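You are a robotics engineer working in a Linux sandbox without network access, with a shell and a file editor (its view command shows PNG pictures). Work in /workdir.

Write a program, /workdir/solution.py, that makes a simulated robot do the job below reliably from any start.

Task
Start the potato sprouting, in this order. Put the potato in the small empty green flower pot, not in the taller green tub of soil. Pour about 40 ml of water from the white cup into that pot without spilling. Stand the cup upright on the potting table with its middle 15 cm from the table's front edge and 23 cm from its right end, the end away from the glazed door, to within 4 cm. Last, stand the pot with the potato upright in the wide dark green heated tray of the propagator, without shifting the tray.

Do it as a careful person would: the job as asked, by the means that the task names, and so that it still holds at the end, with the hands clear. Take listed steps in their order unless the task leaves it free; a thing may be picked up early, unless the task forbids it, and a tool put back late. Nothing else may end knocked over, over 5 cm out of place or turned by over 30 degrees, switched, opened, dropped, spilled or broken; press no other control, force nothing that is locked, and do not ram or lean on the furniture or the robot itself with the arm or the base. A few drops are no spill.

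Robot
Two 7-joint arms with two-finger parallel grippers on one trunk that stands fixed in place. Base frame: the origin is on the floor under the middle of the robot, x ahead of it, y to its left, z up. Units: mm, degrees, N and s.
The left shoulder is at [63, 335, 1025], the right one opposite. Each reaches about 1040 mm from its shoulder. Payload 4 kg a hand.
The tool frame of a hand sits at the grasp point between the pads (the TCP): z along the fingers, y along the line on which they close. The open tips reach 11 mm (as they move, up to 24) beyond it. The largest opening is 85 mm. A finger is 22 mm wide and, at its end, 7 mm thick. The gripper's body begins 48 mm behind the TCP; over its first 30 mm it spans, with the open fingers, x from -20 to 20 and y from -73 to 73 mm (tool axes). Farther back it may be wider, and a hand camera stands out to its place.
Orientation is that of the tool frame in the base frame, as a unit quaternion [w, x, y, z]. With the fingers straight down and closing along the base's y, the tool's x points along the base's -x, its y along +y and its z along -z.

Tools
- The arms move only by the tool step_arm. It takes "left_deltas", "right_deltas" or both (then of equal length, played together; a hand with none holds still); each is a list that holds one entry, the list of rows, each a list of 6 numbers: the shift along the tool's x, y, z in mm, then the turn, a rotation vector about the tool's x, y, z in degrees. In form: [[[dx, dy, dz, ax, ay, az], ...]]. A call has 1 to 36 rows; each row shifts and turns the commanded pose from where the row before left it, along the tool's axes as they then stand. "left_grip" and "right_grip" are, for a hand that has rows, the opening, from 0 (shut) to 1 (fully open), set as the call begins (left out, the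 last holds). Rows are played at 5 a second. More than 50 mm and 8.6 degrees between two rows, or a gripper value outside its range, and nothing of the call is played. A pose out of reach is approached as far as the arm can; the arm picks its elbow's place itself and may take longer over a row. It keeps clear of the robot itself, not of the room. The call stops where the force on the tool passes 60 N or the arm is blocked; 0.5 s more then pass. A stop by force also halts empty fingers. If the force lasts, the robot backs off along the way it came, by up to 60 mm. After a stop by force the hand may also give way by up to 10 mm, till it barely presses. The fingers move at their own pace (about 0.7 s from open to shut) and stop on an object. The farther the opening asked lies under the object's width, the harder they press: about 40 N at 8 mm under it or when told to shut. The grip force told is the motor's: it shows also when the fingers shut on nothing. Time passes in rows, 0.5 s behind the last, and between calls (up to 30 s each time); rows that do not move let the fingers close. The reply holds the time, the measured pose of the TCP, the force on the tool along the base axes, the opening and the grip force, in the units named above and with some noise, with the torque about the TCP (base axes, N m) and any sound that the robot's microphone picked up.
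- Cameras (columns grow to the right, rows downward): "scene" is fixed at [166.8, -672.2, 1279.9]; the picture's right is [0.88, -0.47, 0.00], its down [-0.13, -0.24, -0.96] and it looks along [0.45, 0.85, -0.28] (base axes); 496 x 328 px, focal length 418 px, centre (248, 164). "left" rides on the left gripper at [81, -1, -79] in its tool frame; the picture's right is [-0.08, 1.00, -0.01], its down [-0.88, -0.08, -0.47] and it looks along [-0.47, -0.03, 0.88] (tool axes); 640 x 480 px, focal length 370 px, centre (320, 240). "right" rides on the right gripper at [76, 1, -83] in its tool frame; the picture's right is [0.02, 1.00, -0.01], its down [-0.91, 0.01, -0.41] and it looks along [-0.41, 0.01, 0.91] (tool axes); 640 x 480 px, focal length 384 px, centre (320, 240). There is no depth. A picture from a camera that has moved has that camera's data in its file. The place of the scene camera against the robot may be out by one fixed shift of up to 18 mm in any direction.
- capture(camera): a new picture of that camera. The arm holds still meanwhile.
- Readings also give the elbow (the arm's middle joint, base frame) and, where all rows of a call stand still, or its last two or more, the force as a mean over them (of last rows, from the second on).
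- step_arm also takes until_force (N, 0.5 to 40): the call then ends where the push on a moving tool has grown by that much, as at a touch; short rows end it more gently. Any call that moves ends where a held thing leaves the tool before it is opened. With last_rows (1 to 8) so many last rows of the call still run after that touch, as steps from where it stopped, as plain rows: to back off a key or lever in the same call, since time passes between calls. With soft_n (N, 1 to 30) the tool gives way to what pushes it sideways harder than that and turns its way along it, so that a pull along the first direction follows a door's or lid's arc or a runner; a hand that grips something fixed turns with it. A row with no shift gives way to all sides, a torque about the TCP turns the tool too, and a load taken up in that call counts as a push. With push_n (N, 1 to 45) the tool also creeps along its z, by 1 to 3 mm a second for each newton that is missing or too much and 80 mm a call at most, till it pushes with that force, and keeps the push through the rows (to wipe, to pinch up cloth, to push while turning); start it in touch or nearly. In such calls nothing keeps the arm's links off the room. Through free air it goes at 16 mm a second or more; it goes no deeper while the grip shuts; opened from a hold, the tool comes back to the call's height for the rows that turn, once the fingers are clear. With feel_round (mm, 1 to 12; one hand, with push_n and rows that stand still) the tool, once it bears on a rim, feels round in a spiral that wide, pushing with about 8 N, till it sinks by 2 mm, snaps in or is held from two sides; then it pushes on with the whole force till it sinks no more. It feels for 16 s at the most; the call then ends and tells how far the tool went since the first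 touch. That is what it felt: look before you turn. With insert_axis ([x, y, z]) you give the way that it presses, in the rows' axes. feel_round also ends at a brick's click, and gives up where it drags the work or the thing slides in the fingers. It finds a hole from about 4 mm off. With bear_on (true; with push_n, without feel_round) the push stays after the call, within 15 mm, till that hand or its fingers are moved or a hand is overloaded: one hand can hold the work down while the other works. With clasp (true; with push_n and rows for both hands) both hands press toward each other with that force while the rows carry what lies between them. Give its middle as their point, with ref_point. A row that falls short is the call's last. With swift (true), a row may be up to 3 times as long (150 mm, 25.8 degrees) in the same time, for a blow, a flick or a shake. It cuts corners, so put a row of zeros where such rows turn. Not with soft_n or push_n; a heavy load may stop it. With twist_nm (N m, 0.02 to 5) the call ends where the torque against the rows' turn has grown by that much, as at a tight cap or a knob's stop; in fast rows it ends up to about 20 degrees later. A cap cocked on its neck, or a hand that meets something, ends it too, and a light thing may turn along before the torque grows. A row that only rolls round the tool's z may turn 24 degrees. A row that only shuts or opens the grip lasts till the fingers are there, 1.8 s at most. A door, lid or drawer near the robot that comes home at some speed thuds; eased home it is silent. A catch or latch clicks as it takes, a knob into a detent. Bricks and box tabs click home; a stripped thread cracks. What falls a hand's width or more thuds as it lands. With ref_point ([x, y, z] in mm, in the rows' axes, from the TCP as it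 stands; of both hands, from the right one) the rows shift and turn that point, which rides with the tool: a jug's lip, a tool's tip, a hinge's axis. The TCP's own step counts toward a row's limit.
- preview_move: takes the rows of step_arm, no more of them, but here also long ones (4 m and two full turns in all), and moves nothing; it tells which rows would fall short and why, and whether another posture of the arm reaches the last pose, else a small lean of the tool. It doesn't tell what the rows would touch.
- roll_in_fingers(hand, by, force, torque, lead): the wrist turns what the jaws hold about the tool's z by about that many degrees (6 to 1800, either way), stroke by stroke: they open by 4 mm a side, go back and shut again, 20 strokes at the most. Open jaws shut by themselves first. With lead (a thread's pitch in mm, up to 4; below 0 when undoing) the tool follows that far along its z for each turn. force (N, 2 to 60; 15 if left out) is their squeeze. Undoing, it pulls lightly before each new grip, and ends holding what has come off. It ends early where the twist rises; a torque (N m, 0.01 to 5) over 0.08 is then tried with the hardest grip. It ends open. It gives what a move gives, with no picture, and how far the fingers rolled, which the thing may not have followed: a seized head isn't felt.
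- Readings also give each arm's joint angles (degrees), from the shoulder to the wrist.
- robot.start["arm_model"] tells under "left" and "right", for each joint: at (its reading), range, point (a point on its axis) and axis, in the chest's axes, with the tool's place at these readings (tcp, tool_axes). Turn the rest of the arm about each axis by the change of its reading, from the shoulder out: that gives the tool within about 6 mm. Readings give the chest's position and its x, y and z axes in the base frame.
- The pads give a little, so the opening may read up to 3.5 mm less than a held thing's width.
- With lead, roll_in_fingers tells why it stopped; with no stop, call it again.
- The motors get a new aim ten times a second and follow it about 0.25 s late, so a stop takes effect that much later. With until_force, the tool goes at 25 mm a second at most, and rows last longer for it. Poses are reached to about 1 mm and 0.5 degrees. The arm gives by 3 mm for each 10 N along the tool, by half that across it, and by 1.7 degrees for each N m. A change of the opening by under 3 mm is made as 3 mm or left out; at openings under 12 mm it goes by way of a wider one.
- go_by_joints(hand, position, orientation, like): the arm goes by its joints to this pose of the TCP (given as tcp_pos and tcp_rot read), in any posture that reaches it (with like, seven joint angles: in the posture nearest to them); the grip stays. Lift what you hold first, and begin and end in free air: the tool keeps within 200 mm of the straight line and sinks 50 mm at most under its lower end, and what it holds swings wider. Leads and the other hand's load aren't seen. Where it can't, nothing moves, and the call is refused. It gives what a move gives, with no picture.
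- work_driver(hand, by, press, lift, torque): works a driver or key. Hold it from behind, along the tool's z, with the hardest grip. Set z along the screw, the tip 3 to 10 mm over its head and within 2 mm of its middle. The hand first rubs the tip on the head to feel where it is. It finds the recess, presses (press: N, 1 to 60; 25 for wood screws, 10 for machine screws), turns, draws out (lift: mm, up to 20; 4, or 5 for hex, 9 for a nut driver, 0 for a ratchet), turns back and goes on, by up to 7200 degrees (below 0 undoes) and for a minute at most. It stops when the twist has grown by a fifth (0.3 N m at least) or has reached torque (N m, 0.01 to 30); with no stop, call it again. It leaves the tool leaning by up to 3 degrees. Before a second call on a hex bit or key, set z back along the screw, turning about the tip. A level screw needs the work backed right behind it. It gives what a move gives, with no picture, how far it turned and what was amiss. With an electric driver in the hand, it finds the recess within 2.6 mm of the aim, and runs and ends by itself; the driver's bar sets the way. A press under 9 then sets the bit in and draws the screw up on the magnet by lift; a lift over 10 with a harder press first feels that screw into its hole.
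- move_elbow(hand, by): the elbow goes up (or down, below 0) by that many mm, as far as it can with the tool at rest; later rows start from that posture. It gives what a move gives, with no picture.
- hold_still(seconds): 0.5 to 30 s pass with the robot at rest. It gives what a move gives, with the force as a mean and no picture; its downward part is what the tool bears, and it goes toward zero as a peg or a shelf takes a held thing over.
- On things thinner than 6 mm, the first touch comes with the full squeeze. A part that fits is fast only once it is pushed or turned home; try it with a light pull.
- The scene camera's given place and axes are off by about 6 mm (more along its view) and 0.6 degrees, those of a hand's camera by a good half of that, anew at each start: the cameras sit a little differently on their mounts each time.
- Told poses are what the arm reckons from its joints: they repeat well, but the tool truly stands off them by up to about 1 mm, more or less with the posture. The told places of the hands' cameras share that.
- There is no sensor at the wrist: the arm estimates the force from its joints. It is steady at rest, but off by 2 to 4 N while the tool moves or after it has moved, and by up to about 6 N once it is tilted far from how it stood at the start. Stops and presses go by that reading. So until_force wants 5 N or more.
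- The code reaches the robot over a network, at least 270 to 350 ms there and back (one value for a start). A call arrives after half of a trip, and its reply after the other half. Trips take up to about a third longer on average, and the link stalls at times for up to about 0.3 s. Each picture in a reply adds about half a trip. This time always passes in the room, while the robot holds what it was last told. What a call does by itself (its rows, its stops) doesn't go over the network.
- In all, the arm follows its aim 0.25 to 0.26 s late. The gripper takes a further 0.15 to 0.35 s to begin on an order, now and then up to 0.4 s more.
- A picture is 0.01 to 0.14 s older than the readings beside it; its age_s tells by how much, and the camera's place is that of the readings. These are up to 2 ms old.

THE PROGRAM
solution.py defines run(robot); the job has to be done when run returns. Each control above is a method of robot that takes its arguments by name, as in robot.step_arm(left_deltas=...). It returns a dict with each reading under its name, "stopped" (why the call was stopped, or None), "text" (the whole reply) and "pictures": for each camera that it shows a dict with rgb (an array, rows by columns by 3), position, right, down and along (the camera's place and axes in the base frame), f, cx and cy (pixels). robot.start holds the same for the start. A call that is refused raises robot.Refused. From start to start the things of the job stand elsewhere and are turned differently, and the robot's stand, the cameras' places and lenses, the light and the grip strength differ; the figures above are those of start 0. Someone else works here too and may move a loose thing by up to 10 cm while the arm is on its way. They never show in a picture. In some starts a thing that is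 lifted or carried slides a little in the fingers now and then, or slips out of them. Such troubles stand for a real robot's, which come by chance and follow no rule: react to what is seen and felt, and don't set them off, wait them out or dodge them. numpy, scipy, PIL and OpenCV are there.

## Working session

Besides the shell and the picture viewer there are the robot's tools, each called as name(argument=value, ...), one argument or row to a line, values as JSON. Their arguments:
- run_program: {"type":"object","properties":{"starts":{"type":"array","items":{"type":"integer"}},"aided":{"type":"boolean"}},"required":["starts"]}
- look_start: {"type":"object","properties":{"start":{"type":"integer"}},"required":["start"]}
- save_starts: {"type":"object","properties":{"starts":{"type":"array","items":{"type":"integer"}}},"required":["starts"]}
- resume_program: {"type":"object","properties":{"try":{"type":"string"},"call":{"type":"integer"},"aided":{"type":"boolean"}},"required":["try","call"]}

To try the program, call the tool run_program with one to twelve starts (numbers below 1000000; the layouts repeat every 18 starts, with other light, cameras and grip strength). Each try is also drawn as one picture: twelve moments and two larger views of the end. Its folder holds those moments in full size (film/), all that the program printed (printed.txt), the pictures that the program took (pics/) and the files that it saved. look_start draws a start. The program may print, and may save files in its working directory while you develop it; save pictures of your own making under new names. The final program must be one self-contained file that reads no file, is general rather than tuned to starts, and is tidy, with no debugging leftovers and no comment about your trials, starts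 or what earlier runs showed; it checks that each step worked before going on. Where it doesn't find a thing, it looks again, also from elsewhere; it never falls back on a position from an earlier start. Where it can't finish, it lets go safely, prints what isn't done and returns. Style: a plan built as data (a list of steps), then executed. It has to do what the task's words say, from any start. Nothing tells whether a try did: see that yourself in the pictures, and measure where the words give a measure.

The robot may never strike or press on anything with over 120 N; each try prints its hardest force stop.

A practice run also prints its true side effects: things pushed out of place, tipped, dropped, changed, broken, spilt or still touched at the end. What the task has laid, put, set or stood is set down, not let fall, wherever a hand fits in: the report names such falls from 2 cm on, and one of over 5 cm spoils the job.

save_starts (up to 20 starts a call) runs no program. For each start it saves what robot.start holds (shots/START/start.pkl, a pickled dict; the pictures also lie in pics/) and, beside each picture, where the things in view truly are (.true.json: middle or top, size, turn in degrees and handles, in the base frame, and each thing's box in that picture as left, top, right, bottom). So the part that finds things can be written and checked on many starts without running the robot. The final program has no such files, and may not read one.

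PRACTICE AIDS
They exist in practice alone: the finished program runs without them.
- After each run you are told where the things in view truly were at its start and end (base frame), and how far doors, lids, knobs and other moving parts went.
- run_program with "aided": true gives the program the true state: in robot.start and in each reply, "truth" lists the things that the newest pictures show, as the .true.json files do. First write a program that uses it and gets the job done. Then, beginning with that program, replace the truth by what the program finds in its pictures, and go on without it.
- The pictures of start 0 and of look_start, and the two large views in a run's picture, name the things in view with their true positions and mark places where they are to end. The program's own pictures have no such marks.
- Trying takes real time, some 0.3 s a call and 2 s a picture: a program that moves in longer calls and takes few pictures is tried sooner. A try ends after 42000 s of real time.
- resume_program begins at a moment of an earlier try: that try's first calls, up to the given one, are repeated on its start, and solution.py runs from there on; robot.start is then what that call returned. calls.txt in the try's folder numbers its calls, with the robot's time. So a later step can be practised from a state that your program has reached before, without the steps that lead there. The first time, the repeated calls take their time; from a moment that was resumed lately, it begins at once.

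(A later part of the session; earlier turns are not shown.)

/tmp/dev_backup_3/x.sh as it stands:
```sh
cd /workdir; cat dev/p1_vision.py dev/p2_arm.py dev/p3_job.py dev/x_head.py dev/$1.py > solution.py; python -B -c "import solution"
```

resume_program(
  try="044_start1008",
  call=108,
  aided=true,
)

```text
start 1008: the program ran to its end; ended at 295 s after 46 calls; force stops 0; side effects: nursery pot is still touched; picture: runs/049_start1008/film.png
truly, at the start (base frame, mm): potato middle [539.0, 281.0, 926.0], turned -36.0 degrees; nursery pot middle [499.0, 46.0, 938.0], turned 30.0 degrees; degreaser cup middle [511.0, -105.0, 938.0], turned 27.0 degrees; potting table top top [512.0, 32.0, 902.0], turned -89.0 degrees; propagator tray top [752.0, 35.0, 906.0], turned -89.0 degrees; grow light switch middle [710.0, -95.0, 1245.0], turned to -14.0 degrees (shut -14.0, open 14.0); propagator heat dial middle [629.0, 134.0, 928.0], turned to 0.0 degrees (shut 0.0, open 180.0); clay pot middle [539.0, 417.0, 956.0], turned -77.0 degrees
truly, at the end (base frame, mm): potato middle [755.0, 34.0, 938.0], turned -33.0 degrees; nursery pot middle [753.0, 36.0, 942.0], turned 7.0 degrees; degreaser cup middle [577.0, -236.0, 938.0], turned -3.0 degrees; potting table top top [512.0, 32.0, 902.0], turned -89.0 degrees; propagator tray top [752.0, 35.0, 906.0], turned -89.0 degrees; propagator heat dial middle [629.0, 134.0, 928.0], turned to 0.0 degrees (shut 0.0, open 180.0); heated propagator middle [762.0, 36.0, 1080.0], turned -89.0 degrees; clay pot middle [539.0, 417.0, 956.0], turned -77.0 degrees; heated propagator cord middle [900.0, -214.0, 938.0]; grow light switch middle [710.0, -95.0, 1245.0], turned to -14.0 degrees (shut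 -14.0, open 14.0); heated propagator plug middle [925.0, -262.0, 1082.0], turned -89.0 degrees; key safe door middle [836.0, 413.0, 1305.0], turned to 0.0 degrees (shut 0.0, open 110.0); garden rag middle [756.0, -340.0, 904.0], its own corners [[666.0, -300.0, 903.0], [667.0, -301.0, 905.0], [844.0, -302.0, 905.0], [845.0, -300.0, 903.0]], 57% lying open; tub of potting soil middle [769.0, 422.0, 962.0], turned -55.0 degrees
truly, parts that move: grow light switch turns from -14 (shut) to 14 (open) degrees: -14 at the start, -14 to -14 on the way, -14 at the end; propagator heat dial turns from 0 (shut) to 180 (open) degrees: 0 at the start, 0 to 0 on the way, 0 at the end; key safe door turns from 0 (shut) to 110 (open) degrees: 0 at the start, 0 to 0 on the way, 0 at the end
42, 8, 0) (753, 33, 938, -33, 40) [-0.5, 0.5, 0.5] 73.3
   slide False z-17.8 G4.3 t237 rate 1.9 (751, 35, 942, 8, 0) (753, 33, 938, -33, 40) [-0.7, 0.4, 1.6] 73.3
   slide False z-19.8 G3.8 t238 rate 1.9 (751, 36, 942, 8, 0) (753, 33, 938, -33, 40) [-0.4, 0.8, 1.4] 73.3
  shut z-16.3 G21.1 t244 rate 1.7 (751, 36, 942, 8, 0) (753, 34, 938, -33, 41) [-2.3, 0.9, -0.6] 71.6
more 1.0 z-16.6 G1.0 t246 rate 8.2 (751, 36, 942, 8, 0) (753, 35, 938, -31, 41) [-1.1, -0.1, -3.5] 73.5
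   slide False z-18.1 G2.3 t248 rate 2.6 (751, 36, 942, 8, 0) (754, 34, 938, -31, 41) [-0.7, 0.3, -1.9] 73.5
   slide False z-20.3 G2.0 t249 rate 2.4 (751, 36, 942, 8, 0) (753, 34, 938, -32, 40) [-0.6, 0.1, -2.1] 73.5
   slide False z-22.9 G1.4 t251 rate 2.4 (751, 36, 942, 8, 0) (753, 34, 938, -33, 39) [-1.0, 0.0, -2.4] 73.3
  shut z-16.7 G21.3 t256 rate 1.8 (751, 36, 942, 8, 0) (753, 34, 938, -33, 41) [-0.8, 0.1, -2.6] 71.6
more 1.5 z-16.8 G0.0 t258 rate 2.1 (751, 36, 942, 8, 0) (754, 33, 938, -33, 40) [-0.4, 0.5, -3.5] 73.9
   slide False z-19.0 G0.1 t260 rate 1.3 (751, 36, 942, 8, 0) (754, 33, 938, -33, 40) [0.3, 0.9, -3.2] 73.9
   slide False z-21.1 G0.1 t262 rate 1.8 (751, 36, 942, 8, 0) (754, 33, 938, -33, 40) [0.2, 0.7, -2.5] 73.9
   slide False z-23.0 G0.1 t263 rate 1.3 (751, 36, 942, 8, 0) (754, 33, 938, -33, 40) [-0.1, 0.5, -2.2] 73.9
  shut z-16.1 G20.6 t269 rate 1.6 (752, 37, 942, 8, 0) (754, 35, 938, -33, 41) [0.5, 0.0, -0.1] 71.6
more 2.0 z-17.3 G0.4 t271 rate 2.2 (752, 36, 942, 7, 0) (754, 34, 938, -33, 40) [-1.4, 0.5, -1.5] 73.9
   slide False z-18.8 G0.1 t272 rate 1.8 (752, 36, 942, 7, 0) (754, 34, 938, -33, 40) [-1.4, 0.5, -1.3] 73.9
   slide False z-21.1 G0.1 t274 rate 1.8 (752, 36, 942, 7, 0) (754, 34, 938, -33, 40) [-1.2, 0.1, -0.8] 73.9
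   slide False z-23.2 G0.1 t276 rate 1.8 (752, 36, 942, 7, 0) (754, 34, 938, -33, 40) [-0.7, 0.2, -0.8] 73.9
  shut z-16.5 G21.0 t282 rate 1.5 (753, 36, 942, 7, 0) (755, 34, 938, -33, 41) [-1.0, 1.0, -0.8] 71.6
more 2.5 z-17.5 G0.1 t283 rate 1.8 (753, 36, 942, 7, 0) (755, 34, 938, -34, 40) [-1.6, 0.9, -2.5] 73.9
   slide False z-18.7 G0.0 t285 rate 1.1 (753, 36, 942, 7, 0) (755, 34, 938, -34, 40) [-1.7, 1.4, -2.1] 73.9
   slide False z-21.2 G0.3 t287 rate 1.5 (752, 36, 942, 7, 0) (755, 34, 938, -33, 40) [-1.3, 1.1, -1.8] 73.9
   slide False z-22.9 G0.0 t288 rate 1.8 (752, 36, 942, 7, 0) (755, 34, 938, -33, 40) [-1.5, 1.7, -2.2] 73.9
  shut z-16.6 G20.2 t294 rate 5.2 (753, 36, 942, 7, 0) (755, 34, 938, -33, 41) [-2.4, 1.1, -2.6] 71.6
```

```bash
cd /workdir; cat dev/make.sh; wc -l dev/p*.py; cat dev/p2_arm.py
```

```text
#!/bin/sh
cd /workdir; cat dev/p1_vision.py dev/p2_arm.py dev/p3_job.py > solution.py
[ "$1" = final ] || cat dev/debug.py >> solution.py
python -c "import solution" && rm -rf __pycache__
  527 dev/p1_vision.py
  133 dev/p2_arm.py
  600 dev/p3_job.py
    7 dev/pics.py
   12 dev/pourinfo.py
   48 dev/pourtest.py
 1327 total


# ---------------------------------------------------------------- arms

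FULLY_OPEN = 85.0


class Setback(Exception):
    """A step did not work as it should."""


class Arm:
    """One arm with its gripper and camera. load is the thing it carries, in the tool frame."""

    def __init__(self, robot, side, readings):
        self.robot, self.side, self.readings = robot, side, readings
        self.outward = 1 if side == "left" else -1
        self.shoulder = np.array([63.0, 335.0 * self.outward, 1025.0])
        self.aim, self.load, self.other = self.pose, None, None
        self.mount, self.gain = calibrate(View(robot.start["pictures"][side], self.pose, self.opening))

    def reading(self, name):
        return self.readings[f"{self.side}_{name}"]

    @property
    def pose(self):
        axes = Rotation.from_quat(np.roll(self.reading("tcp_rot"), -1)).as_matrix()
        return Pose(np.array(self.reading("tcp_pos"), float), axes)

    @property
    def opening(self):
        return min(self.reading("gripper_width"), FULLY_OPEN)

    @property
    def squeezing(self):
        return self.reading("gripper_force") > 6 and self.opening > 30

    def carried(self, pose=None):
        """The load in the base frame, with the hand where it is or at this pose."""
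        return replace(self.load, pose=(pose or self.pose) @ self.load.pose)

    def bodies(self):
        """The hand and its load as things in the base frame."""
        hand = [Thing(part, self.pose) for part in hand_parts(round(self.opening))]
        return hand + [self.carried()] if self.load else hand

    def hold(self, thing):
        """Note that this thing, as it now stands in the base frame, rides with the hand."""
        self.load = replace(thing, pose=self.pose.inverse() @ thing.pose)

    def call(self, control, **arguments):
        try:
            reply = getattr(self.robot, control)(**arguments)
        except self.robot.Refused as refusal:
            raise Setback(f"{control} was refused: {refusal}") from refusal
        self.readings.update(reply)
        return reply

    def view(self):
        picture = self.call("capture", camera=self.side)["pictures"][self.side]
        return View(picture, self.pose, self.opening, self.mount, self.gain)

    def rows(self, poses):
        steps = [before.inverse() @ after for before, after in zip([self.aim] + poses, poses)]
        return {f"{self.side}_deltas": [[np.r_[step.at, turn_vector(step.axes)].tolist() for step in steps]]}

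    def play(self, way, mm, degrees, **options):
        """Follow a way in rows of this length; tells why it stopped early, or None."""
        poses, stopped = list(subdivide(self.aim, way, mm, degrees)), None
        while poses and not stopped:
            part, poses = poses[:36], poses[36:]
            stopped = self.call("step_arm", **self.rows(part), **options)["stopped"]
            miss = self.pose.inverse() @ part[-1]
            if not stopped and (np.linalg.norm(miss.at) > 8 or np.linalg.norm(turn_vector(miss.axes)) > 4):
                stopped = "it fell short"
            self.aim = self.pose if stopped else part[-1]
            if self.load and not self.squeezing:
                name, self.load = self.load.kind.name, None
                raise Setback(f"the {name} slipped out of the fingers")
        return stopped

    def move(self, *way, mm=12.0, degrees=4.0):
        stopped = self.play(way, mm, degrees)
        if stopped:
            raise Setback(f"the {self.side} arm did not arrive: {stopped}")

    def lower_onto(self, pose):
        """Go down until something bears the load, which is expected at this pose."""
        for _ in range(3):
            before = self.pose.at[2]
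            touched = self.play([pose.shifted(-8 * UP)], 1.5, 2.0, until_force=5)
            if not touched or self.pose.at[2] < pose.at[2] + 4 or self.pose.at[2] > before - 1:
                return

    def grip(self, opening):
        order = {f"{self.side}_grip": float(np.clip(opening / FULLY_OPEN, 0, 1))}
        self.call("step_arm", **self.rows([self.aim] * 5), **order)

    def can_follow(self, way):
        poses = list(subdivide(self.aim, way, 150, 40))
        return not poses or "every row is in reach" in self.call("preview_move", **self.rows(poses))["text"]

    def bearing(self, pose):
        """The direction of a pose from the shoulder, and the hand's heading against that."""
        direction = heading_of(pose.at - self.shoulder)
        return direction, wrap(hand_angles(pose)[0] - direction)

    def strain(self, pose):
        """How awkward a pose is with the elbow up; under 1 is easy."""
        wrist = backed(pose, 310).at - self.shoulder
        reach = np.linalg.norm(wrist)
        dip = np.degrees(np.arccos(np.clip((314 ** 2 + reach ** 2 - 421 ** 2) / (628 * reach), -1, 1)))
        forearm = turn(dip * towards(heading_of(wrist) + 90)) @ wrist / reach
        bend = np.degrees(np.arccos(forearm @ pose.axes[:, 2]))
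        twist = wrap(hand_angles(pose)[0] - heading_of(wrist))
        return ((reach - 500) / 190) ** 6 + (bend / 100) ** 8 + (twist / 130) ** 4

    def halfway(self, start, goal):
        """The pose between two others that turns the wrist the way round on which it has room."""
        heading = (sum(self.bearing(start)) + sum(self.bearing(goal))) / 2
        return hand_pose((start.at + goal.at) / 2, heading, (hand_angles(start)[1] + hand_angles(goal)[1]) / 2)

    def raise_elbow(self):
        if self.reading("elbow")[2] < self.shoulder[2] + 200:
            self.call("move_elbow", hand=self.side, by=250)

    def unwind(self):
        """Take the twist out of the upper arm, with the hand staying where it is."""
        swivel, pitch, twist, *others = self.reading("joint angles")
        like = [wrap(swivel - twist), float(pitch * np.cos(np.radians(twist))), 0.0, *others]
        self.call("go_by_joints", hand=self.side, position=self.reading("tcp_pos"),
                  orientation=self.reading("tcp_rot"), like=like)
        self.aim = self.pose
```

```bash
cd /workdir; cat dev/p3_job.py | head -c 29000
```

```text
# ---------------------------------------------------------------- the bench

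BENCH_HEIGHT = 900.0   # a first guess, from which the cameras measure the true height
LOOSE = (POTATO, POT, CUP)
LOOKOUTS = ((480, 200, 18), (480, -50, 18), (440, -160, -25), (400, 60, 0))   # x, y, heading for the left hand


class Bench:
    """What is known of the table and the things on it, and how to look and move among them."""

    def __init__(self, arms):
        self.arms, self.height, self.corner_view, self.corner, self.things = arms, BENCH_HEIGHT, None, None, {}
        self.water = []   # the ml in the cup, each time it was gauged
        self.pours = 0

    def standing(self):
        """The kinds of the known things that are in neither hand."""
        return [kind for kind in self.things if not any(arm.load and arm.load.kind is kind for arm in self.arms)]

    def obstacles(self, ignoring):
        fittings = [Thing(kind, self.things[TRAY].pose) for kind in FITTINGS if TRAY in self.things]
        hands = [body for arm in self.arms if arm not in ignoring for body in arm.bodies()]
        return [self.things[kind] for kind in self.standing() if kind not in (*ignoring, TRAY)] + fittings + hands

    def clearance(self, arm, poses, opening=None, ignoring=()):
        """The least room that the hand and its load have at any of these poses, up to 30 mm."""
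        hand = hand_points(opening or arm.opening)
        room = min(30.0, 3 * (min(pose.outer(hand)[:, 2].min() for pose in poses) - self.height))
        if arm.load:
            hand = np.vstack([hand, arm.load.points])
        points = np.vstack([pose.outer(hand) for pose in poses])
        for thing in self.obstacles([arm, *ignoring]):
            close = ((points > thing.points.min(0) - 30) & (points < thing.points.max(0) + 30)).all(1)
            if close.any():
                room = min(room, thing.gap(points[close]))
        return room

    def route(self, arm, goal):
        """The lowest way to a pose that keeps clear of things."""
        start, ways = arm.aim, []
        swings_round = np.linalg.norm(turn_vector(start.axes.T @ goal.axes)) > 90
        for rise in (None, 0, 25, 48, 75, 105, 140):
            top = max(start.at[2], goal.at[2]) + (rise or 0)
            first, last = (pose if rise is None else pose.shifted((top - pose.at[2]) * UP) for pose in (start, goal))
            ways.append([first, arm.halfway(first, last), last, goal] if swings_round else [first, last, goal])
        rooms = [self.clearance(arm, [start, *subdivide(start, way, 15, 10)]) for way in ways]
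        enough = min(max(rooms) - 2, 16 if arm.load else 28)
        return next(way for way, room in zip(ways, rooms) if room >= enough)

    def travel(self, arm, goal):
        mm, degrees = (15, 4) if arm.load else (35, 8)
        arm.move(*self.route(arm, goal), mm=mm, degrees=degrees)
        arm.raise_elbow()

    def easiest(self, arm, options):
        """Of (cost, way) pairs, the cheapest way that the arm can get to and follow."""
        for _, way in sorted(options, key=lambda option: option[0])[:12]:
            if arm.can_follow(self.route(arm, way[0]) + way[1:]):
                return way
        raise Setback(f"the {arm.side} arm has no clear way there")

    def look(self, arm):
        """A view from this hand with its load left out; a load that has slid is found afresh."""
        view = arm.view()
        if arm.load:
            held = arm.carried()
            seen = fit(held, [view], [12, 12, 12, 0, 0, 0, 0])
            if seen.match > 0.6 and np.linalg.norm(seen.at - held.at) > 1.5 * held.kind.slack:
                arm.hold(fit(seen, [view], [6, 6, 6, 3, 3, 3, 0]))
            view.cover(arm.carried().points)
        return view

    def candidates(self, view, kind, near, within):
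        poses = guesses(view, kind, np.r_[near[:2], self.height], within)
        return [pose for pose in poses if self.corner.inner(pose.at)[:2].min() > 0]

    def notice(self, view, kind, within):
        """Tell whether the view shows this thing within so far of its last place, and note where."""
        last, thing = self.things.get(kind), None
        if last:
            thing = best_of(view, kind, [last.pose], last)
        if within and not (thing and thing.match > 0.85):
            poses = self.candidates(view, kind, (last or view.tool).at, within)
            thing = best_of(view, kind, poses + [thing.pose] if thing else poses, last)
        if thing:
            self.things[kind] = thing
        return thing is not None

    def still_there(self, view, thing):
        return self.notice(view, thing.kind, 0) and apart(self.things[thing.kind].at, thing.at) < 8

    def sees(self, arm, kind, within=130):
        """Look for a thing from where the hand is, and keep track of the loose things round it."""
        view = self.look(arm)
        for other in self.standing():
            if other is not kind and other in LOOSE and view.shows(self.things[other].points) > 0.8:
                self.notice(view, other, 130)
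        return self.notice(view, kind, within)

    def lookouts(self, arm):
        """Poses from which a hand overlooks the table; a cup or pot in it stays upright."""
        lean = hand_angles(arm.aim)[1] if arm.load and arm.load.kind is not POTATO else 37
        return [hand_pose([x, y * arm.outward, self.height + 300], heading * arm.outward, lean)
                for x, y, heading in LOOKOUTS]

    def search(self, arm, kind):
        last = self.things.get(kind, arm.aim)
        for pose in sorted(self.lookouts(arm), key=lambda pose: apart(pose.at, last.at)):
            self.travel(arm, pose)
            if self.sees(arm, kind, within=440):
                return
        raise Setback(f"the {kind.name} is nowhere to be seen on the table")

    def find(self, arm, kind):
        if not self.sees(arm, kind):
            self.search(arm, kind)
        return self.things[kind]

    def close_in(self, arm, kind, pose_for):
        """Bring the hand to the pose that goes with a thing, until it sees the thing still there."""
        for _ in range(5):
            expected = self.things[kind]
            self.travel(arm, pose_for(self, arm, expected))
            if not self.sees(arm, kind):
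                self.search(arm, kind)
            elif apart(self.things[kind].at, expected.at) < 12:
                return self.things[kind]
        raise Setback(f"the {kind.name} is not where it seemed to be")


def crowding(room):
    """The cost of having only so much room."""
    return ((30 - room) / 16) ** 4


# ---------------------------------------------------------------- looking round

def rest(bench, arm):
    """Wait high over the arm's own end of the table."""
    bench.travel(arm, hand_pose([470, 410 * arm.outward, bench.height + 320], 0, 15))


def limber_up(bench, arm):
    if abs(arm.reading("joint angles")[2]) > 70 and not arm.load:
        rest(bench, arm)
        arm.unwind()


def view_corner(bench, arm):
    """Keep a view of the table's front right corner."""
    rest(bench, arm)
    for pose in [arm.aim.shifted(by) for by in ([0, 0, 0], [30, 100, 0], [-70, -40, 0])]:
        bench.travel(arm, pose)
        bench.corner_view = arm.view()
        bench.corner = table_corner(bench.corner_view, bench.height)
        if bench.corner:
            return


def corner_seen(bench, arm):
    return bench.corner is not None


def over_pot(bench, arm, pot):
    heading = heading_of(pot.at - arm.shoulder)
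    return hand_pose(pot.at + 150 * UP - 35 * towards(heading), heading, 25)


def measure_height(bench, arm):
    """Find how high the table is from two close views of the pot, side by side."""
    bench.search(arm, POT)
    pot = bench.close_in(arm, POT, over_pot)
    middle, views = arm.aim, []
    for side in (-50, 50):
        bench.travel(arm, middle.shifted(side * middle.axes[:, 1]))
        views.append(arm.view())
    pot = fit(pot, views, [30, 30, 60, 0, 0, 0, 0.2])
    if pot.match < 0.7 or abs(pot.at[2] - BENCH_HEIGHT) > 30:
        raise Setback("the two views of the pot do not agree")
    bench.height, bench.things = pot.at[2], {POT: pot}
    bench.corner = table_corner(bench.corner_view, bench.height) or bench.corner


def height_known(bench, arm):
    return bench.height != BENCH_HEIGHT and bench.corner.at[2] == bench.height


def survey(bench, arm):
    """Look over the table from one place after another, until all that the job needs is found."""
    views, middle = [], bench.things[POT].at + [80, 100, 0]
    for pose in bench.lookouts(arm):
        bench.travel(arm, pose)
        views.append(arm.view())
        if len(views) < 2:
            continue
        for kind in (POTATO, CUP, TRAY, CLAY_POT, TUB):
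            seen = [best_of(view, kind, bench.candidates(view, kind, middle, 360)) for view in views]
            rated = [(likeness(view, it) * view.shows(it.points), it) for view, it in zip(views, seen) if it]
            if rated:
                bench.things[kind] = max(rated, key=lambda pair: pair[0])[1]
        if all_found(bench, arm):
            return


def all_found(bench, arm):
    return all(kind in bench.things for kind in (*LOOSE, TRAY))


# ---------------------------------------------------------------- taking and standing things

@dataclass
class Hold:
    """How to grip a kind of thing: at which share of its height, how far beyond the TCP, and leaning how."""
    share: float
    beyond: float
    width: float
    leans: tuple
    opening: float = FULLY_OPEN

    def pose(self, thing, heading, lean):
        return backed(hand_pose(thing.on_axis(self.share), heading, lean), self.beyond)


HOLDS = {POTATO: Hold(0.5, 20, 51, (27, 15, 0, -15), opening=74),
         CUP: Hold(0.48, 10, 63, (50, 44)),
         POT: Hold(0.61, 9, 74, (42, 34, 26))}
STAND_OFF = 80.0


def approach_to(bench, arm, thing):
    """The pose from which the hand best goes straight in on a thing."""
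    hold, options = HOLDS[thing.kind], []
    for askew, lean in product(range(0, 360, 15), hold.leans):
        grasp = hold.pose(thing, heading_of(thing.pose.axes[:, 0]) + askew, lean)
        way = [backed(grasp, STAND_OFF), backed(grasp, 30), grasp]
        cost = max(map(arm.strain, way)) + (hold.leans[0] - lean) / 30
        if thing.kind is POTATO:
            cost += 4 * np.sin(np.radians(askew)) ** 2
        else:
            cost += (arm.bearing(grasp)[1] / 90) ** 2
        room = bench.clearance(arm, way, hold.opening, ignoring=[thing.kind]) if cost < 8 else 0
        if room > 2:
            options.append((cost + crowding(room), way))
    return bench.easiest(arm, options)[0]


def seize(bench, arm, kind, hold, approach):
    """Go in on a thing with an eye on it, and shut the fingers on it."""
    limber_up(bench, arm)
    arm.grip(hold.opening)
    thing = bench.close_in(arm, kind, approach)
    for short in (40, 0):
        grasp = hold.pose(thing, *hand_angles(arm.aim))
        arm.move(backed(grasp, short + 25), backed(grasp, short))
        if not bench.still_there(arm.view(), thing):
            raise Setback(f"the {kind.name} is not in front of the fingers")
        thing = bench.things[kind]
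    arm.grip(hold.width * thing.size - 7)
    if not arm.squeezing:
        raise Setback(f"the fingers did not get hold of the {kind.name}")
    bench.notice(arm.view(), kind, 0)


def take(bench, arm, kind):
    """Grip a thing and lift it a little, unless the hand has it already."""
    if not arm.load:
        seize(bench, arm, kind, HOLDS[kind], approach_to)
        arm.hold(bench.things[kind])
        arm.move(arm.aim.shifted(20 * UP), mm=6)
        bench.look(arm)


def has_hold(bench, arm):
    return arm.squeezing


def upright_at(arm, foot, heading):
    """The hand's pose that has its load upright with its foot at a point."""
    axes = hand_pose(foot, heading, hand_angles(arm.aim)[1]).axes
    axes = swing(axes @ arm.load.pose.axes[:, 2], UP) @ axes
    return Pose(foot - axes @ arm.load.pose.at, axes)


def draw_back(bench, arm):
    """Open an empty hand and take it away from the things on the table."""
    if not arm.load:
        arm.grip(FULLY_OPEN)
        if arm.aim.at[2] < bench.height + 130:
            arm.move(backed(arm.aim, STAND_OFF + 10))


def let_settle(arm, pot):
    """Keep hold of the pot until what is in it has stopped sloshing, which could walk it off its place."""
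    views = [arm.view()]
    for _ in range(30):
        arm.call("hold_still", seconds=3.0)
        views.append(arm.view())
        if len(views) > 2 and all(stirring(view, views[-1], pot) < 0.025 for view in views[-3:-1]):
            return


def load_stands(bench, arm, foot):
    """Whether the load rests upright, with the hand not pressing on it."""
    arm.call("hold_still", seconds=0.5)
    pressing = arm.reading("mean force")[2] > 12
    bench.look(arm)
    return not pressing and arm.carried().pose.tilt < 7 and abs(arm.carried().at[2] - foot[2]) < 7


def set_down(bench, arm, foot):
    """Carry the load to above a point, lower it until it stands, and let go."""
    options = []
    for heading in range(-90, 91, 15):
        pose = upright_at(arm, foot, heading)
        way = [pose.shifted(20 * UP), pose, backed(pose, STAND_OFF + 10)]
        room = bench.clearance(arm, way[:2], FULLY_OPEN)
        options.append((max(map(arm.strain, way)) + (arm.bearing(pose)[1] / 90) ** 2 + crowding(room), way))
    above = bench.easiest(arm, options)[0]
    bench.travel(arm, above)
    bench.look(arm)
    for _ in range(3):
        pose = upright_at(arm, foot, hand_angles(above)[0])
        arm.move(pose.shifted(12 * UP), mm=8)
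        arm.lower_onto(pose)
        if load_stands(bench, arm, foot):
            break
    if arm.load.kind is POT:
        let_settle(arm, arm.carried())
    bench.things[arm.load.kind], arm.load = replace(arm.load, pose=Pose(foot)), None
    draw_back(bench, arm)


def cup_place(bench):
    return bench.corner.outer([CUP_FROM_FRONT, CUP_FROM_RIGHT, 0])


def tray_floor(bench):
    return bench.things[TRAY].at + 4 * UP


def stand(bench, arm, place):
    set_down(bench, arm, place(bench))


def stands_at(bench, arm, kind, place, within):
    return not arm.load and apart(bench.find(arm, kind).at, place(bench)) < within


def keep_at(bench, arm, kind, place, within):
    """Put a thing back if it has been moved from its place."""
    if not stands_at(bench, arm, kind, place, within):
        take(bench, arm, kind)
        stand(bench, arm, place)


# ---------------------------------------------------------------- potting

def in_mouth(arm, pot, axes):
    """The hand's pose that has the potato in the pot's mouth and the fingertips just above the rim."""
    potato = axes @ arm.load.on_axis(0.5)
    tips = (hand_points(arm.opening) @ axes.T)[:, 2].min()
    return Pose(pot.on_axis(1) - [potato[0], potato[1], tips - 0.5], axes)


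def above_mouth(bench, arm, pot):
    """A pose above the pot with the potato's length sloping, so that it slides in and does not jam."""
    options = []
    for heading, lean in product(range(-120, 91, 15), range(-15, 16, 5)):
        pose = in_mouth(arm, pot, hand_pose(pot.at, heading, lean).axes)
        way = [pose.shifted(50 * UP), pose]
        slope = np.degrees(np.arcsin(abs(arm.carried(pose).pose.axes[2, 0])))
        cost = arm.strain(pose) + (arm.bearing(pose)[1] / 90) ** 2 + abs(lean) / 20 + max(25 - slope, 0) / 15
        if cost < 5:
            options.append((cost + crowding(bench.clearance(arm, way, ignoring=[POT])), way))
    return bench.easiest(arm, options)[0]


def put_in_pot(bench, arm):
    pot = bench.close_in(arm, POT, above_mouth)
    pose = in_mouth(arm, pot, arm.aim.axes)
    arm.move(pose.shifted(30 * UP), pose.shifted(12 * UP), mm=8)
    arm.play([pose], 1.5, 2.0, until_force=6)
    if not bench.still_there(bench.look(arm), pot):
        arm.move(pose.shifted(50 * UP))
        raise Setback("the pot is not under the potato")
    bench.things[POTATO], arm.load = replace(arm.load, pose=pot.pose), None
    arm.grip(arm.opening + 5)
    arm.grip(arm.opening - 8)
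    arm.move(arm.aim.shifted(60 * UP), mm=10)


def potted(bench, arm):
    """Look down into the pot for the potato."""
    if arm.load:
        return False
    pot = bench.close_in(arm, POT, over_pot)
    if not holds_potato(arm.view(), pot):
        return False
    bench.things.pop(POTATO, None)
    return True


def potted_in_tray(bench, arm):
    return stands_at(bench, arm, POT, tray_floor, 60) and holds_potato(arm.view(), bench.things[POT])


# ---------------------------------------------------------------- pouring

# The pot is light and skitters when water runs into it, so one hand steadies it from the side, lying
# nearly level. The headings of the two hands are set against the direction in which the cup is tipped.
STEADYING = Hold(0.63, 9, 74, (80,))
STEADYING_HEADING, POURING_HEADING = 102.0, -48.0
LIP_SHORT = 17.0   # of the pot's middle, so that the water does not splash off the potato's top
READY_TILT = 15.0  # with which the cup comes to the pot and leaves it
MENISCUS = 3.0     # the further tilt that it takes to make water run over the lip
CRAMPED = 8.0      # the cost from which a place is no good for pouring


def pouring_pose(arm, pot, direction, tilt):
    """The hand's pose that has the cup tipped in a direction, with its lip low over the pot's mouth."""
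    cup, ahead = arm.load, towards(direction)
    upright = upright_at(arm, -cup.radius * ahead - cup.height * UP, direction + POURING_HEADING)
    rise = min(6 + pot.radius / np.tan(np.radians(tilt + 4)), cup.height + 25)
    return Pose(pot.on_axis(1) - LIP_SHORT * ahead + rise * UP, turn(tilt * np.cross(UP, ahead))) @ upright


def pouring_way(arm, pot, direction):
    """From holding the cup upright beside the pot, where the camera sees into both, to tipping it far."""
    aside = upright_at(arm, pot.on_axis(1) + 25 * UP + 95 * towards(direction + 120), direction - 75)
    return [aside] + [pouring_pose(arm, pot, direction, tilt) for tilt in (READY_TILT, 35, 55, 80)]


def steadying_way(pot, direction):
    grasp = STEADYING.pose(pot, direction + STEADYING_HEADING, STEADYING.leans[0])
    return [backed(grasp, STAND_OFF), grasp]


def pouring_directions(bench, pourer, pot):
    """The directions of tipping, each after its cost to both arms, with the cheapest first."""
    def cost(direction):
        ways = {pourer: pouring_way(pourer, pot, direction), pourer.other: steadying_way(pot, direction)}
        return sum(max(map(arm.strain, way)) + crowding(bench.clearance(arm, way, ignoring=[POT, arm.other]))
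                   for arm, way in ways.items())

    return sorted((cost(direction), direction) for direction in range(-40, 21, 4))


def beside_pot(bench, arm, pot):
    return pouring_way(arm, pot, pouring_directions(bench, arm, pot)[0][1])[0]


def level_with_pot(bench, arm, pot):
    directions = pouring_directions(bench, arm.other, pot)
    return bench.easiest(arm, [(cost, steadying_way(pot, to)) for cost, to in directions if cost < CRAMPED])[0]


def before_tray(bench):
    return bench.things[TRAY].pose.outer([-262, 0, 0])


def bring_cup(bench, arm):
    bench.close_in(arm, POT, beside_pot)


def make_room(bench, arm):
    """Move the pot into the open if it stands where the two hands cannot both get at it."""
    if arm.load or pouring_directions(bench, arm.other, bench.things[POT])[0][0] >= CRAMPED:
        take(bench, arm, POT)
        stand(bench, arm, before_tray)


def steady(bench, arm):
    seize(bench, arm, POT, STEADYING, level_with_pot)


def let_go(bench, arm):
    let_settle(arm, bench.things[POT])
    draw_back(bench, arm)


def pot_stands_free(bench, arm):
    return not arm.squeezing and bench.find(arm, POT) is not None


def pour(bench, arm):
    """Tip the cup until it can keep no more than should stay in it; gauge it before and after."""
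    pot, direction = bench.things[POT], hand_angles(arm.other.aim)[0] - STEADYING_HEADING

    def tip(first, last, rows):
        shares = (1 - np.cos(np.linspace(0, np.pi, rows + 1))) / 2
        arm.move(*[pouring_pose(arm, pot, direction, first + share * (last - first)) for share in shares],
                 mm=20, degrees=8)

    def read_gauge():
        arm.move(pouring_way(arm, pot, direction)[0], mm=10)
        bench.look(arm)
        ml, cup = gauge(arm.view(), arm.carried())
        if cup.pose.tilt > 2.5:
            arm.hold(cup)
        return ml

    bench.travel(arm, pouring_way(arm, pot, direction)[0])
    ml = read_gauge()
    if not ml:
        raise Setback("no water is to be seen in the cup")
    bench.water.append(ml)
    if not arm.other.squeezing:
        raise Setback("the pot is no longer held")
    if not watered(bench, arm):
        brink = tilt_that_leaves(ml, arm.load) - 5
        steepest = tilt_that_leaves(bench.water[0] - WATER_ML, arm.load) + MENISCUS + 1.5 * bench.pours
        bench.pours += 1
        arm.move(pouring_pose(arm, pot, direction, READY_TILT), mm=10)
        tip(READY_TILT, brink, 18)
        tip(brink, steepest, int(steepest - brink))
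        arm.call("hold_still", seconds=1.0)
        tip(steepest, READY_TILT, 18)
        bench.water.append(read_gauge())
        print(f"Poured: {bench.water[0] - bench.water[-1]:.0f} ml, by the level in the cup.")


def watered(bench, arm):
    return bool(bench.water) and bench.water[0] - bench.water[-1] > WATER_ML - 5


# ---------------------------------------------------------------- the plan

@dataclass
class Step:
    """Actions, and the check that they worked; each is a function of bench and arm, with further arguments."""
    title: str
    hand: str
    actions: list
    check: tuple
    then_rest: bool = False


WATER_ML, CUP_FROM_FRONT, CUP_FROM_RIGHT = 40.0, 150.0, 230.0
ATTEMPTS = 5

PLAN = [
    Step("find the table's front right corner", "right", [(view_corner,)], (corner_seen,), then_rest=True),
    Step("measure the table's height", "left", [(measure_height,)], (height_known,)),
    Step("find the things on the table", "left", [(survey,)], (all_found,)),
    Step("put the potato in the pot", "left", [(take, POTATO), (put_in_pot,)], (potted,)),
    Step("bring the cup to the pot", "left", [(take, CUP), (bring_cup,)], (has_hold,)),
    Step("steady the pot", "right", [(make_room,), (steady,)], (has_hold,)),
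    Step("pour the water into the pot", "left", [(take, CUP), (pour,)], (watered,)),
    Step("let go of the pot", "right", [(let_go,)], (pot_stands_free,), then_rest=True),
    Step("stand the cup at its place", "left", [(take, CUP), (stand, cup_place)], (stands_at, CUP, cup_place, 12),
         then_rest=True),
    Step("stand the pot in the tray", "right", [(take, POT), (stand, tray_floor)], (potted_in_tray,), then_rest=True),
    Step("see that the cup is still at its place", "right", [(keep_at, CUP, cup_place, 25)],
         (stands_at, CUP, cup_place, 25), then_rest=True),
]


def attempt(bench, arm, *actions):
    """Do some actions and give the last one's result; after a setback, free the hand and give None."""
    try:
        return [action(bench, arm, *arguments) for action, *arguments in actions][-1]
    except Setback as setback:
        print(f"Setback: {setback}.")
        with suppress(Setback):
            draw_back(bench, arm)
        return None


def carry_out(step, bench, arm):
    for _ in range(ATTEMPTS):
        attempt(bench, arm, *step.actions)
        if attempt(bench, arm, step.check):
            if step.then_rest:
                attempt(bench, arm, (rest,))
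            return True
    return False


def give_up(bench):
    """Take the hands out of the way, after putting back whatever they still carry."""
    for arm in sorted(bench.arms, key=lambda arm: arm.load is not None):
        if arm.load:
            attempt(bench, arm, (set_down, bench.things[arm.load.kind].at))
        if not arm.load:
            attempt(bench, arm, (draw_back,), (rest,))


def run(robot):
    readings = dict(robot.start)
    left, right = Arm(robot, "left", readings), Arm(robot, "right", readings)
    left.other, right.other = right, left
    bench = Bench([left, right])
    for number, step in enumerate(PLAN):
        if not carry_out(step, bench, left if step.hand == "left" else right):
            give_up(bench)
            print("Not done:", "; ".join(later.title for later in PLAN[number:]))
            return
        print("Done:", step.title)
```

```bash
cd /workdir; cat dev/p3_job.py | tail -c +29001; cat dev/debug.py; cat dev/x.sh
```

```text
# ======== development only
import pickle, time, traceback
_run = run
_NOTES = []; _W = []; _Z = []
class _Recorder:
    def __init__(self, robot):
        self._r, self.start, self.Refused, self.log, self.clock = robot, robot.start, robot.Refused, [('start', robot.start)], 0
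    def __getattr__(self, name):
        def call(**k):
            t0 = time.time(); rep = getattr(self._r, name)(**k); rep['real'] = time.time() - t0
            self.log.append((name, dict(rep, args=k))); self.clock = rep.get('clock', self.clock)
            extra = [l for l in rep['text'].split('\n') if l and not l.startswith(('left', 'right', 'chest', 'clock'))]
            if name == 'preview_move':
                if 'every row is in reach' not in rep['text']: print('   preview:', rep['text'][:110].replace('\n', ' '))
            elif name != 'capture' and extra: print('   #%d' % (len(self.log) - 1), str(extra)[:200])
            return rep
        return call
def _wrap(owner, name, show):
    f = getattr(owner, name) if isinstance(owner, type) else owner[name]
    def g(*a, **k):
        out = f(*a, **k); show(out, *a, **k); return out
    if isinstance(owner, type): setattr(owner, name, g)
    else: owner[name] = g
def _n(v): return np.round(v, 1).tolist()
def run(robot):
    rec = _Recorder(robot)
    def tag(): return '#%d t%.0f' % (len(rec.log) - 1, rec.clock)
    def keep(what, t): _NOTES.append((len(rec.log) - 1, what, t and (t.kind.name, t.at, t.pose.axes, t.size, t.match)))
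    def noticed(out, b, v, kind, within):
        t = b.things[kind] if out else None; keep('notice', t)
        print(tag(), 'see', kind.name, t and (_n(t.at), round(float(t.size), 3), round(t.match, 2), round(stands_out(v, t))))
    def looked(out, b, arm):
        if arm.load:
            t = arm.carried(); keep('load', t); print(tag(), 'load', _n(arm.load.on_axis(.5)), _n(arm.load.pose.axes[:, 2] * 57.3), round(t.match, 2), 'w', arm.opening, arm.reading('gripper_force'))
    _wrap(Bench, 'notice', noticed); _wrap(Bench, 'look', looked)
    _wrap(Bench, 'travel', lambda out, b, arm, goal: print(tag(), 'at', arm.side, np.round(goal.at).tolist(), np.round(hand_angles(goal)).tolist(), 'J', np.round(arm.reading('joint angles')).astype(int).tolist(), 'E', round(arm.reading('elbow')[2])))
    _wrap(globals(), 'gauge', lambda out, v, c: (keep('water', c), _W.append(round(float(out[0]), 1)), print(tag(), 'water', round(out[0], 1), 'tilt', round(c.pose.tilt, 1), round(out[1].pose.tilt, 1))))
    _wrap(globals(), 'table_corner', lambda out, v, h: print(tag(), 'corner', out and (_n(out.at), _n(heading_of(out.axes[:, 0])))))
    _wrap(Arm, 'lower_onto', lambda out, arm, pose: print(tag(), 'touch at', _n(arm.pose.at[2] - pose.at[2])))
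    _wrap(globals(), 'let_settle', lambda out, arm, v: keep('settle', v))
    def traced(f):
        def g(b, arm, *a):
            print(tag(), '==', f.__name__); f(b, arm, *a)
            if f.__name__ == 'survey':
                _Z.append(round(float(b.height), 1))
                for t in b.things.values(): keep('survey', t); print('   ', t.kind.name, _n(t.at), round(heading_of(t.pose.axes[:, 0])), round(t.size, 3), round(t.match, 2))
        return g
    for step in PLAN:
        step.actions[:] = [(traced(a[0]), *a[1:]) for a in step.actions]
    try:
        _run(rec)
    except Exception:
        print('CRASH', traceback.format_exc())
    finally:
        print('cpu', round(time.process_time()), tag(), 'water', _W, 'z', _Z)
        pickle.dump([(t, {k: ({c: dict(p) for c, p in v.items()} if k == 'pictures' else v) for k, v in r.items()}) for t, r in rec.log], open('log.pkl', 'wb'))
        pickle.dump(_NOTES, open('notes.pkl', 'wb'))
_print = print
def print(*a):
    with open('trace.txt', 'a') as f: _print(*a, file=f)
    if str(a[0]).startswith(('Setback', 'Not done', 'All done', 'CRASH', 'cpu')) or 'WATER' in [x for x in a if isinstance(x, str)]: _print(*a)
#!/bin/sh
cd /workdir; cat dev/p1_vision.py dev/p2_arm.py dev/x_head.py - > solution.py
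```

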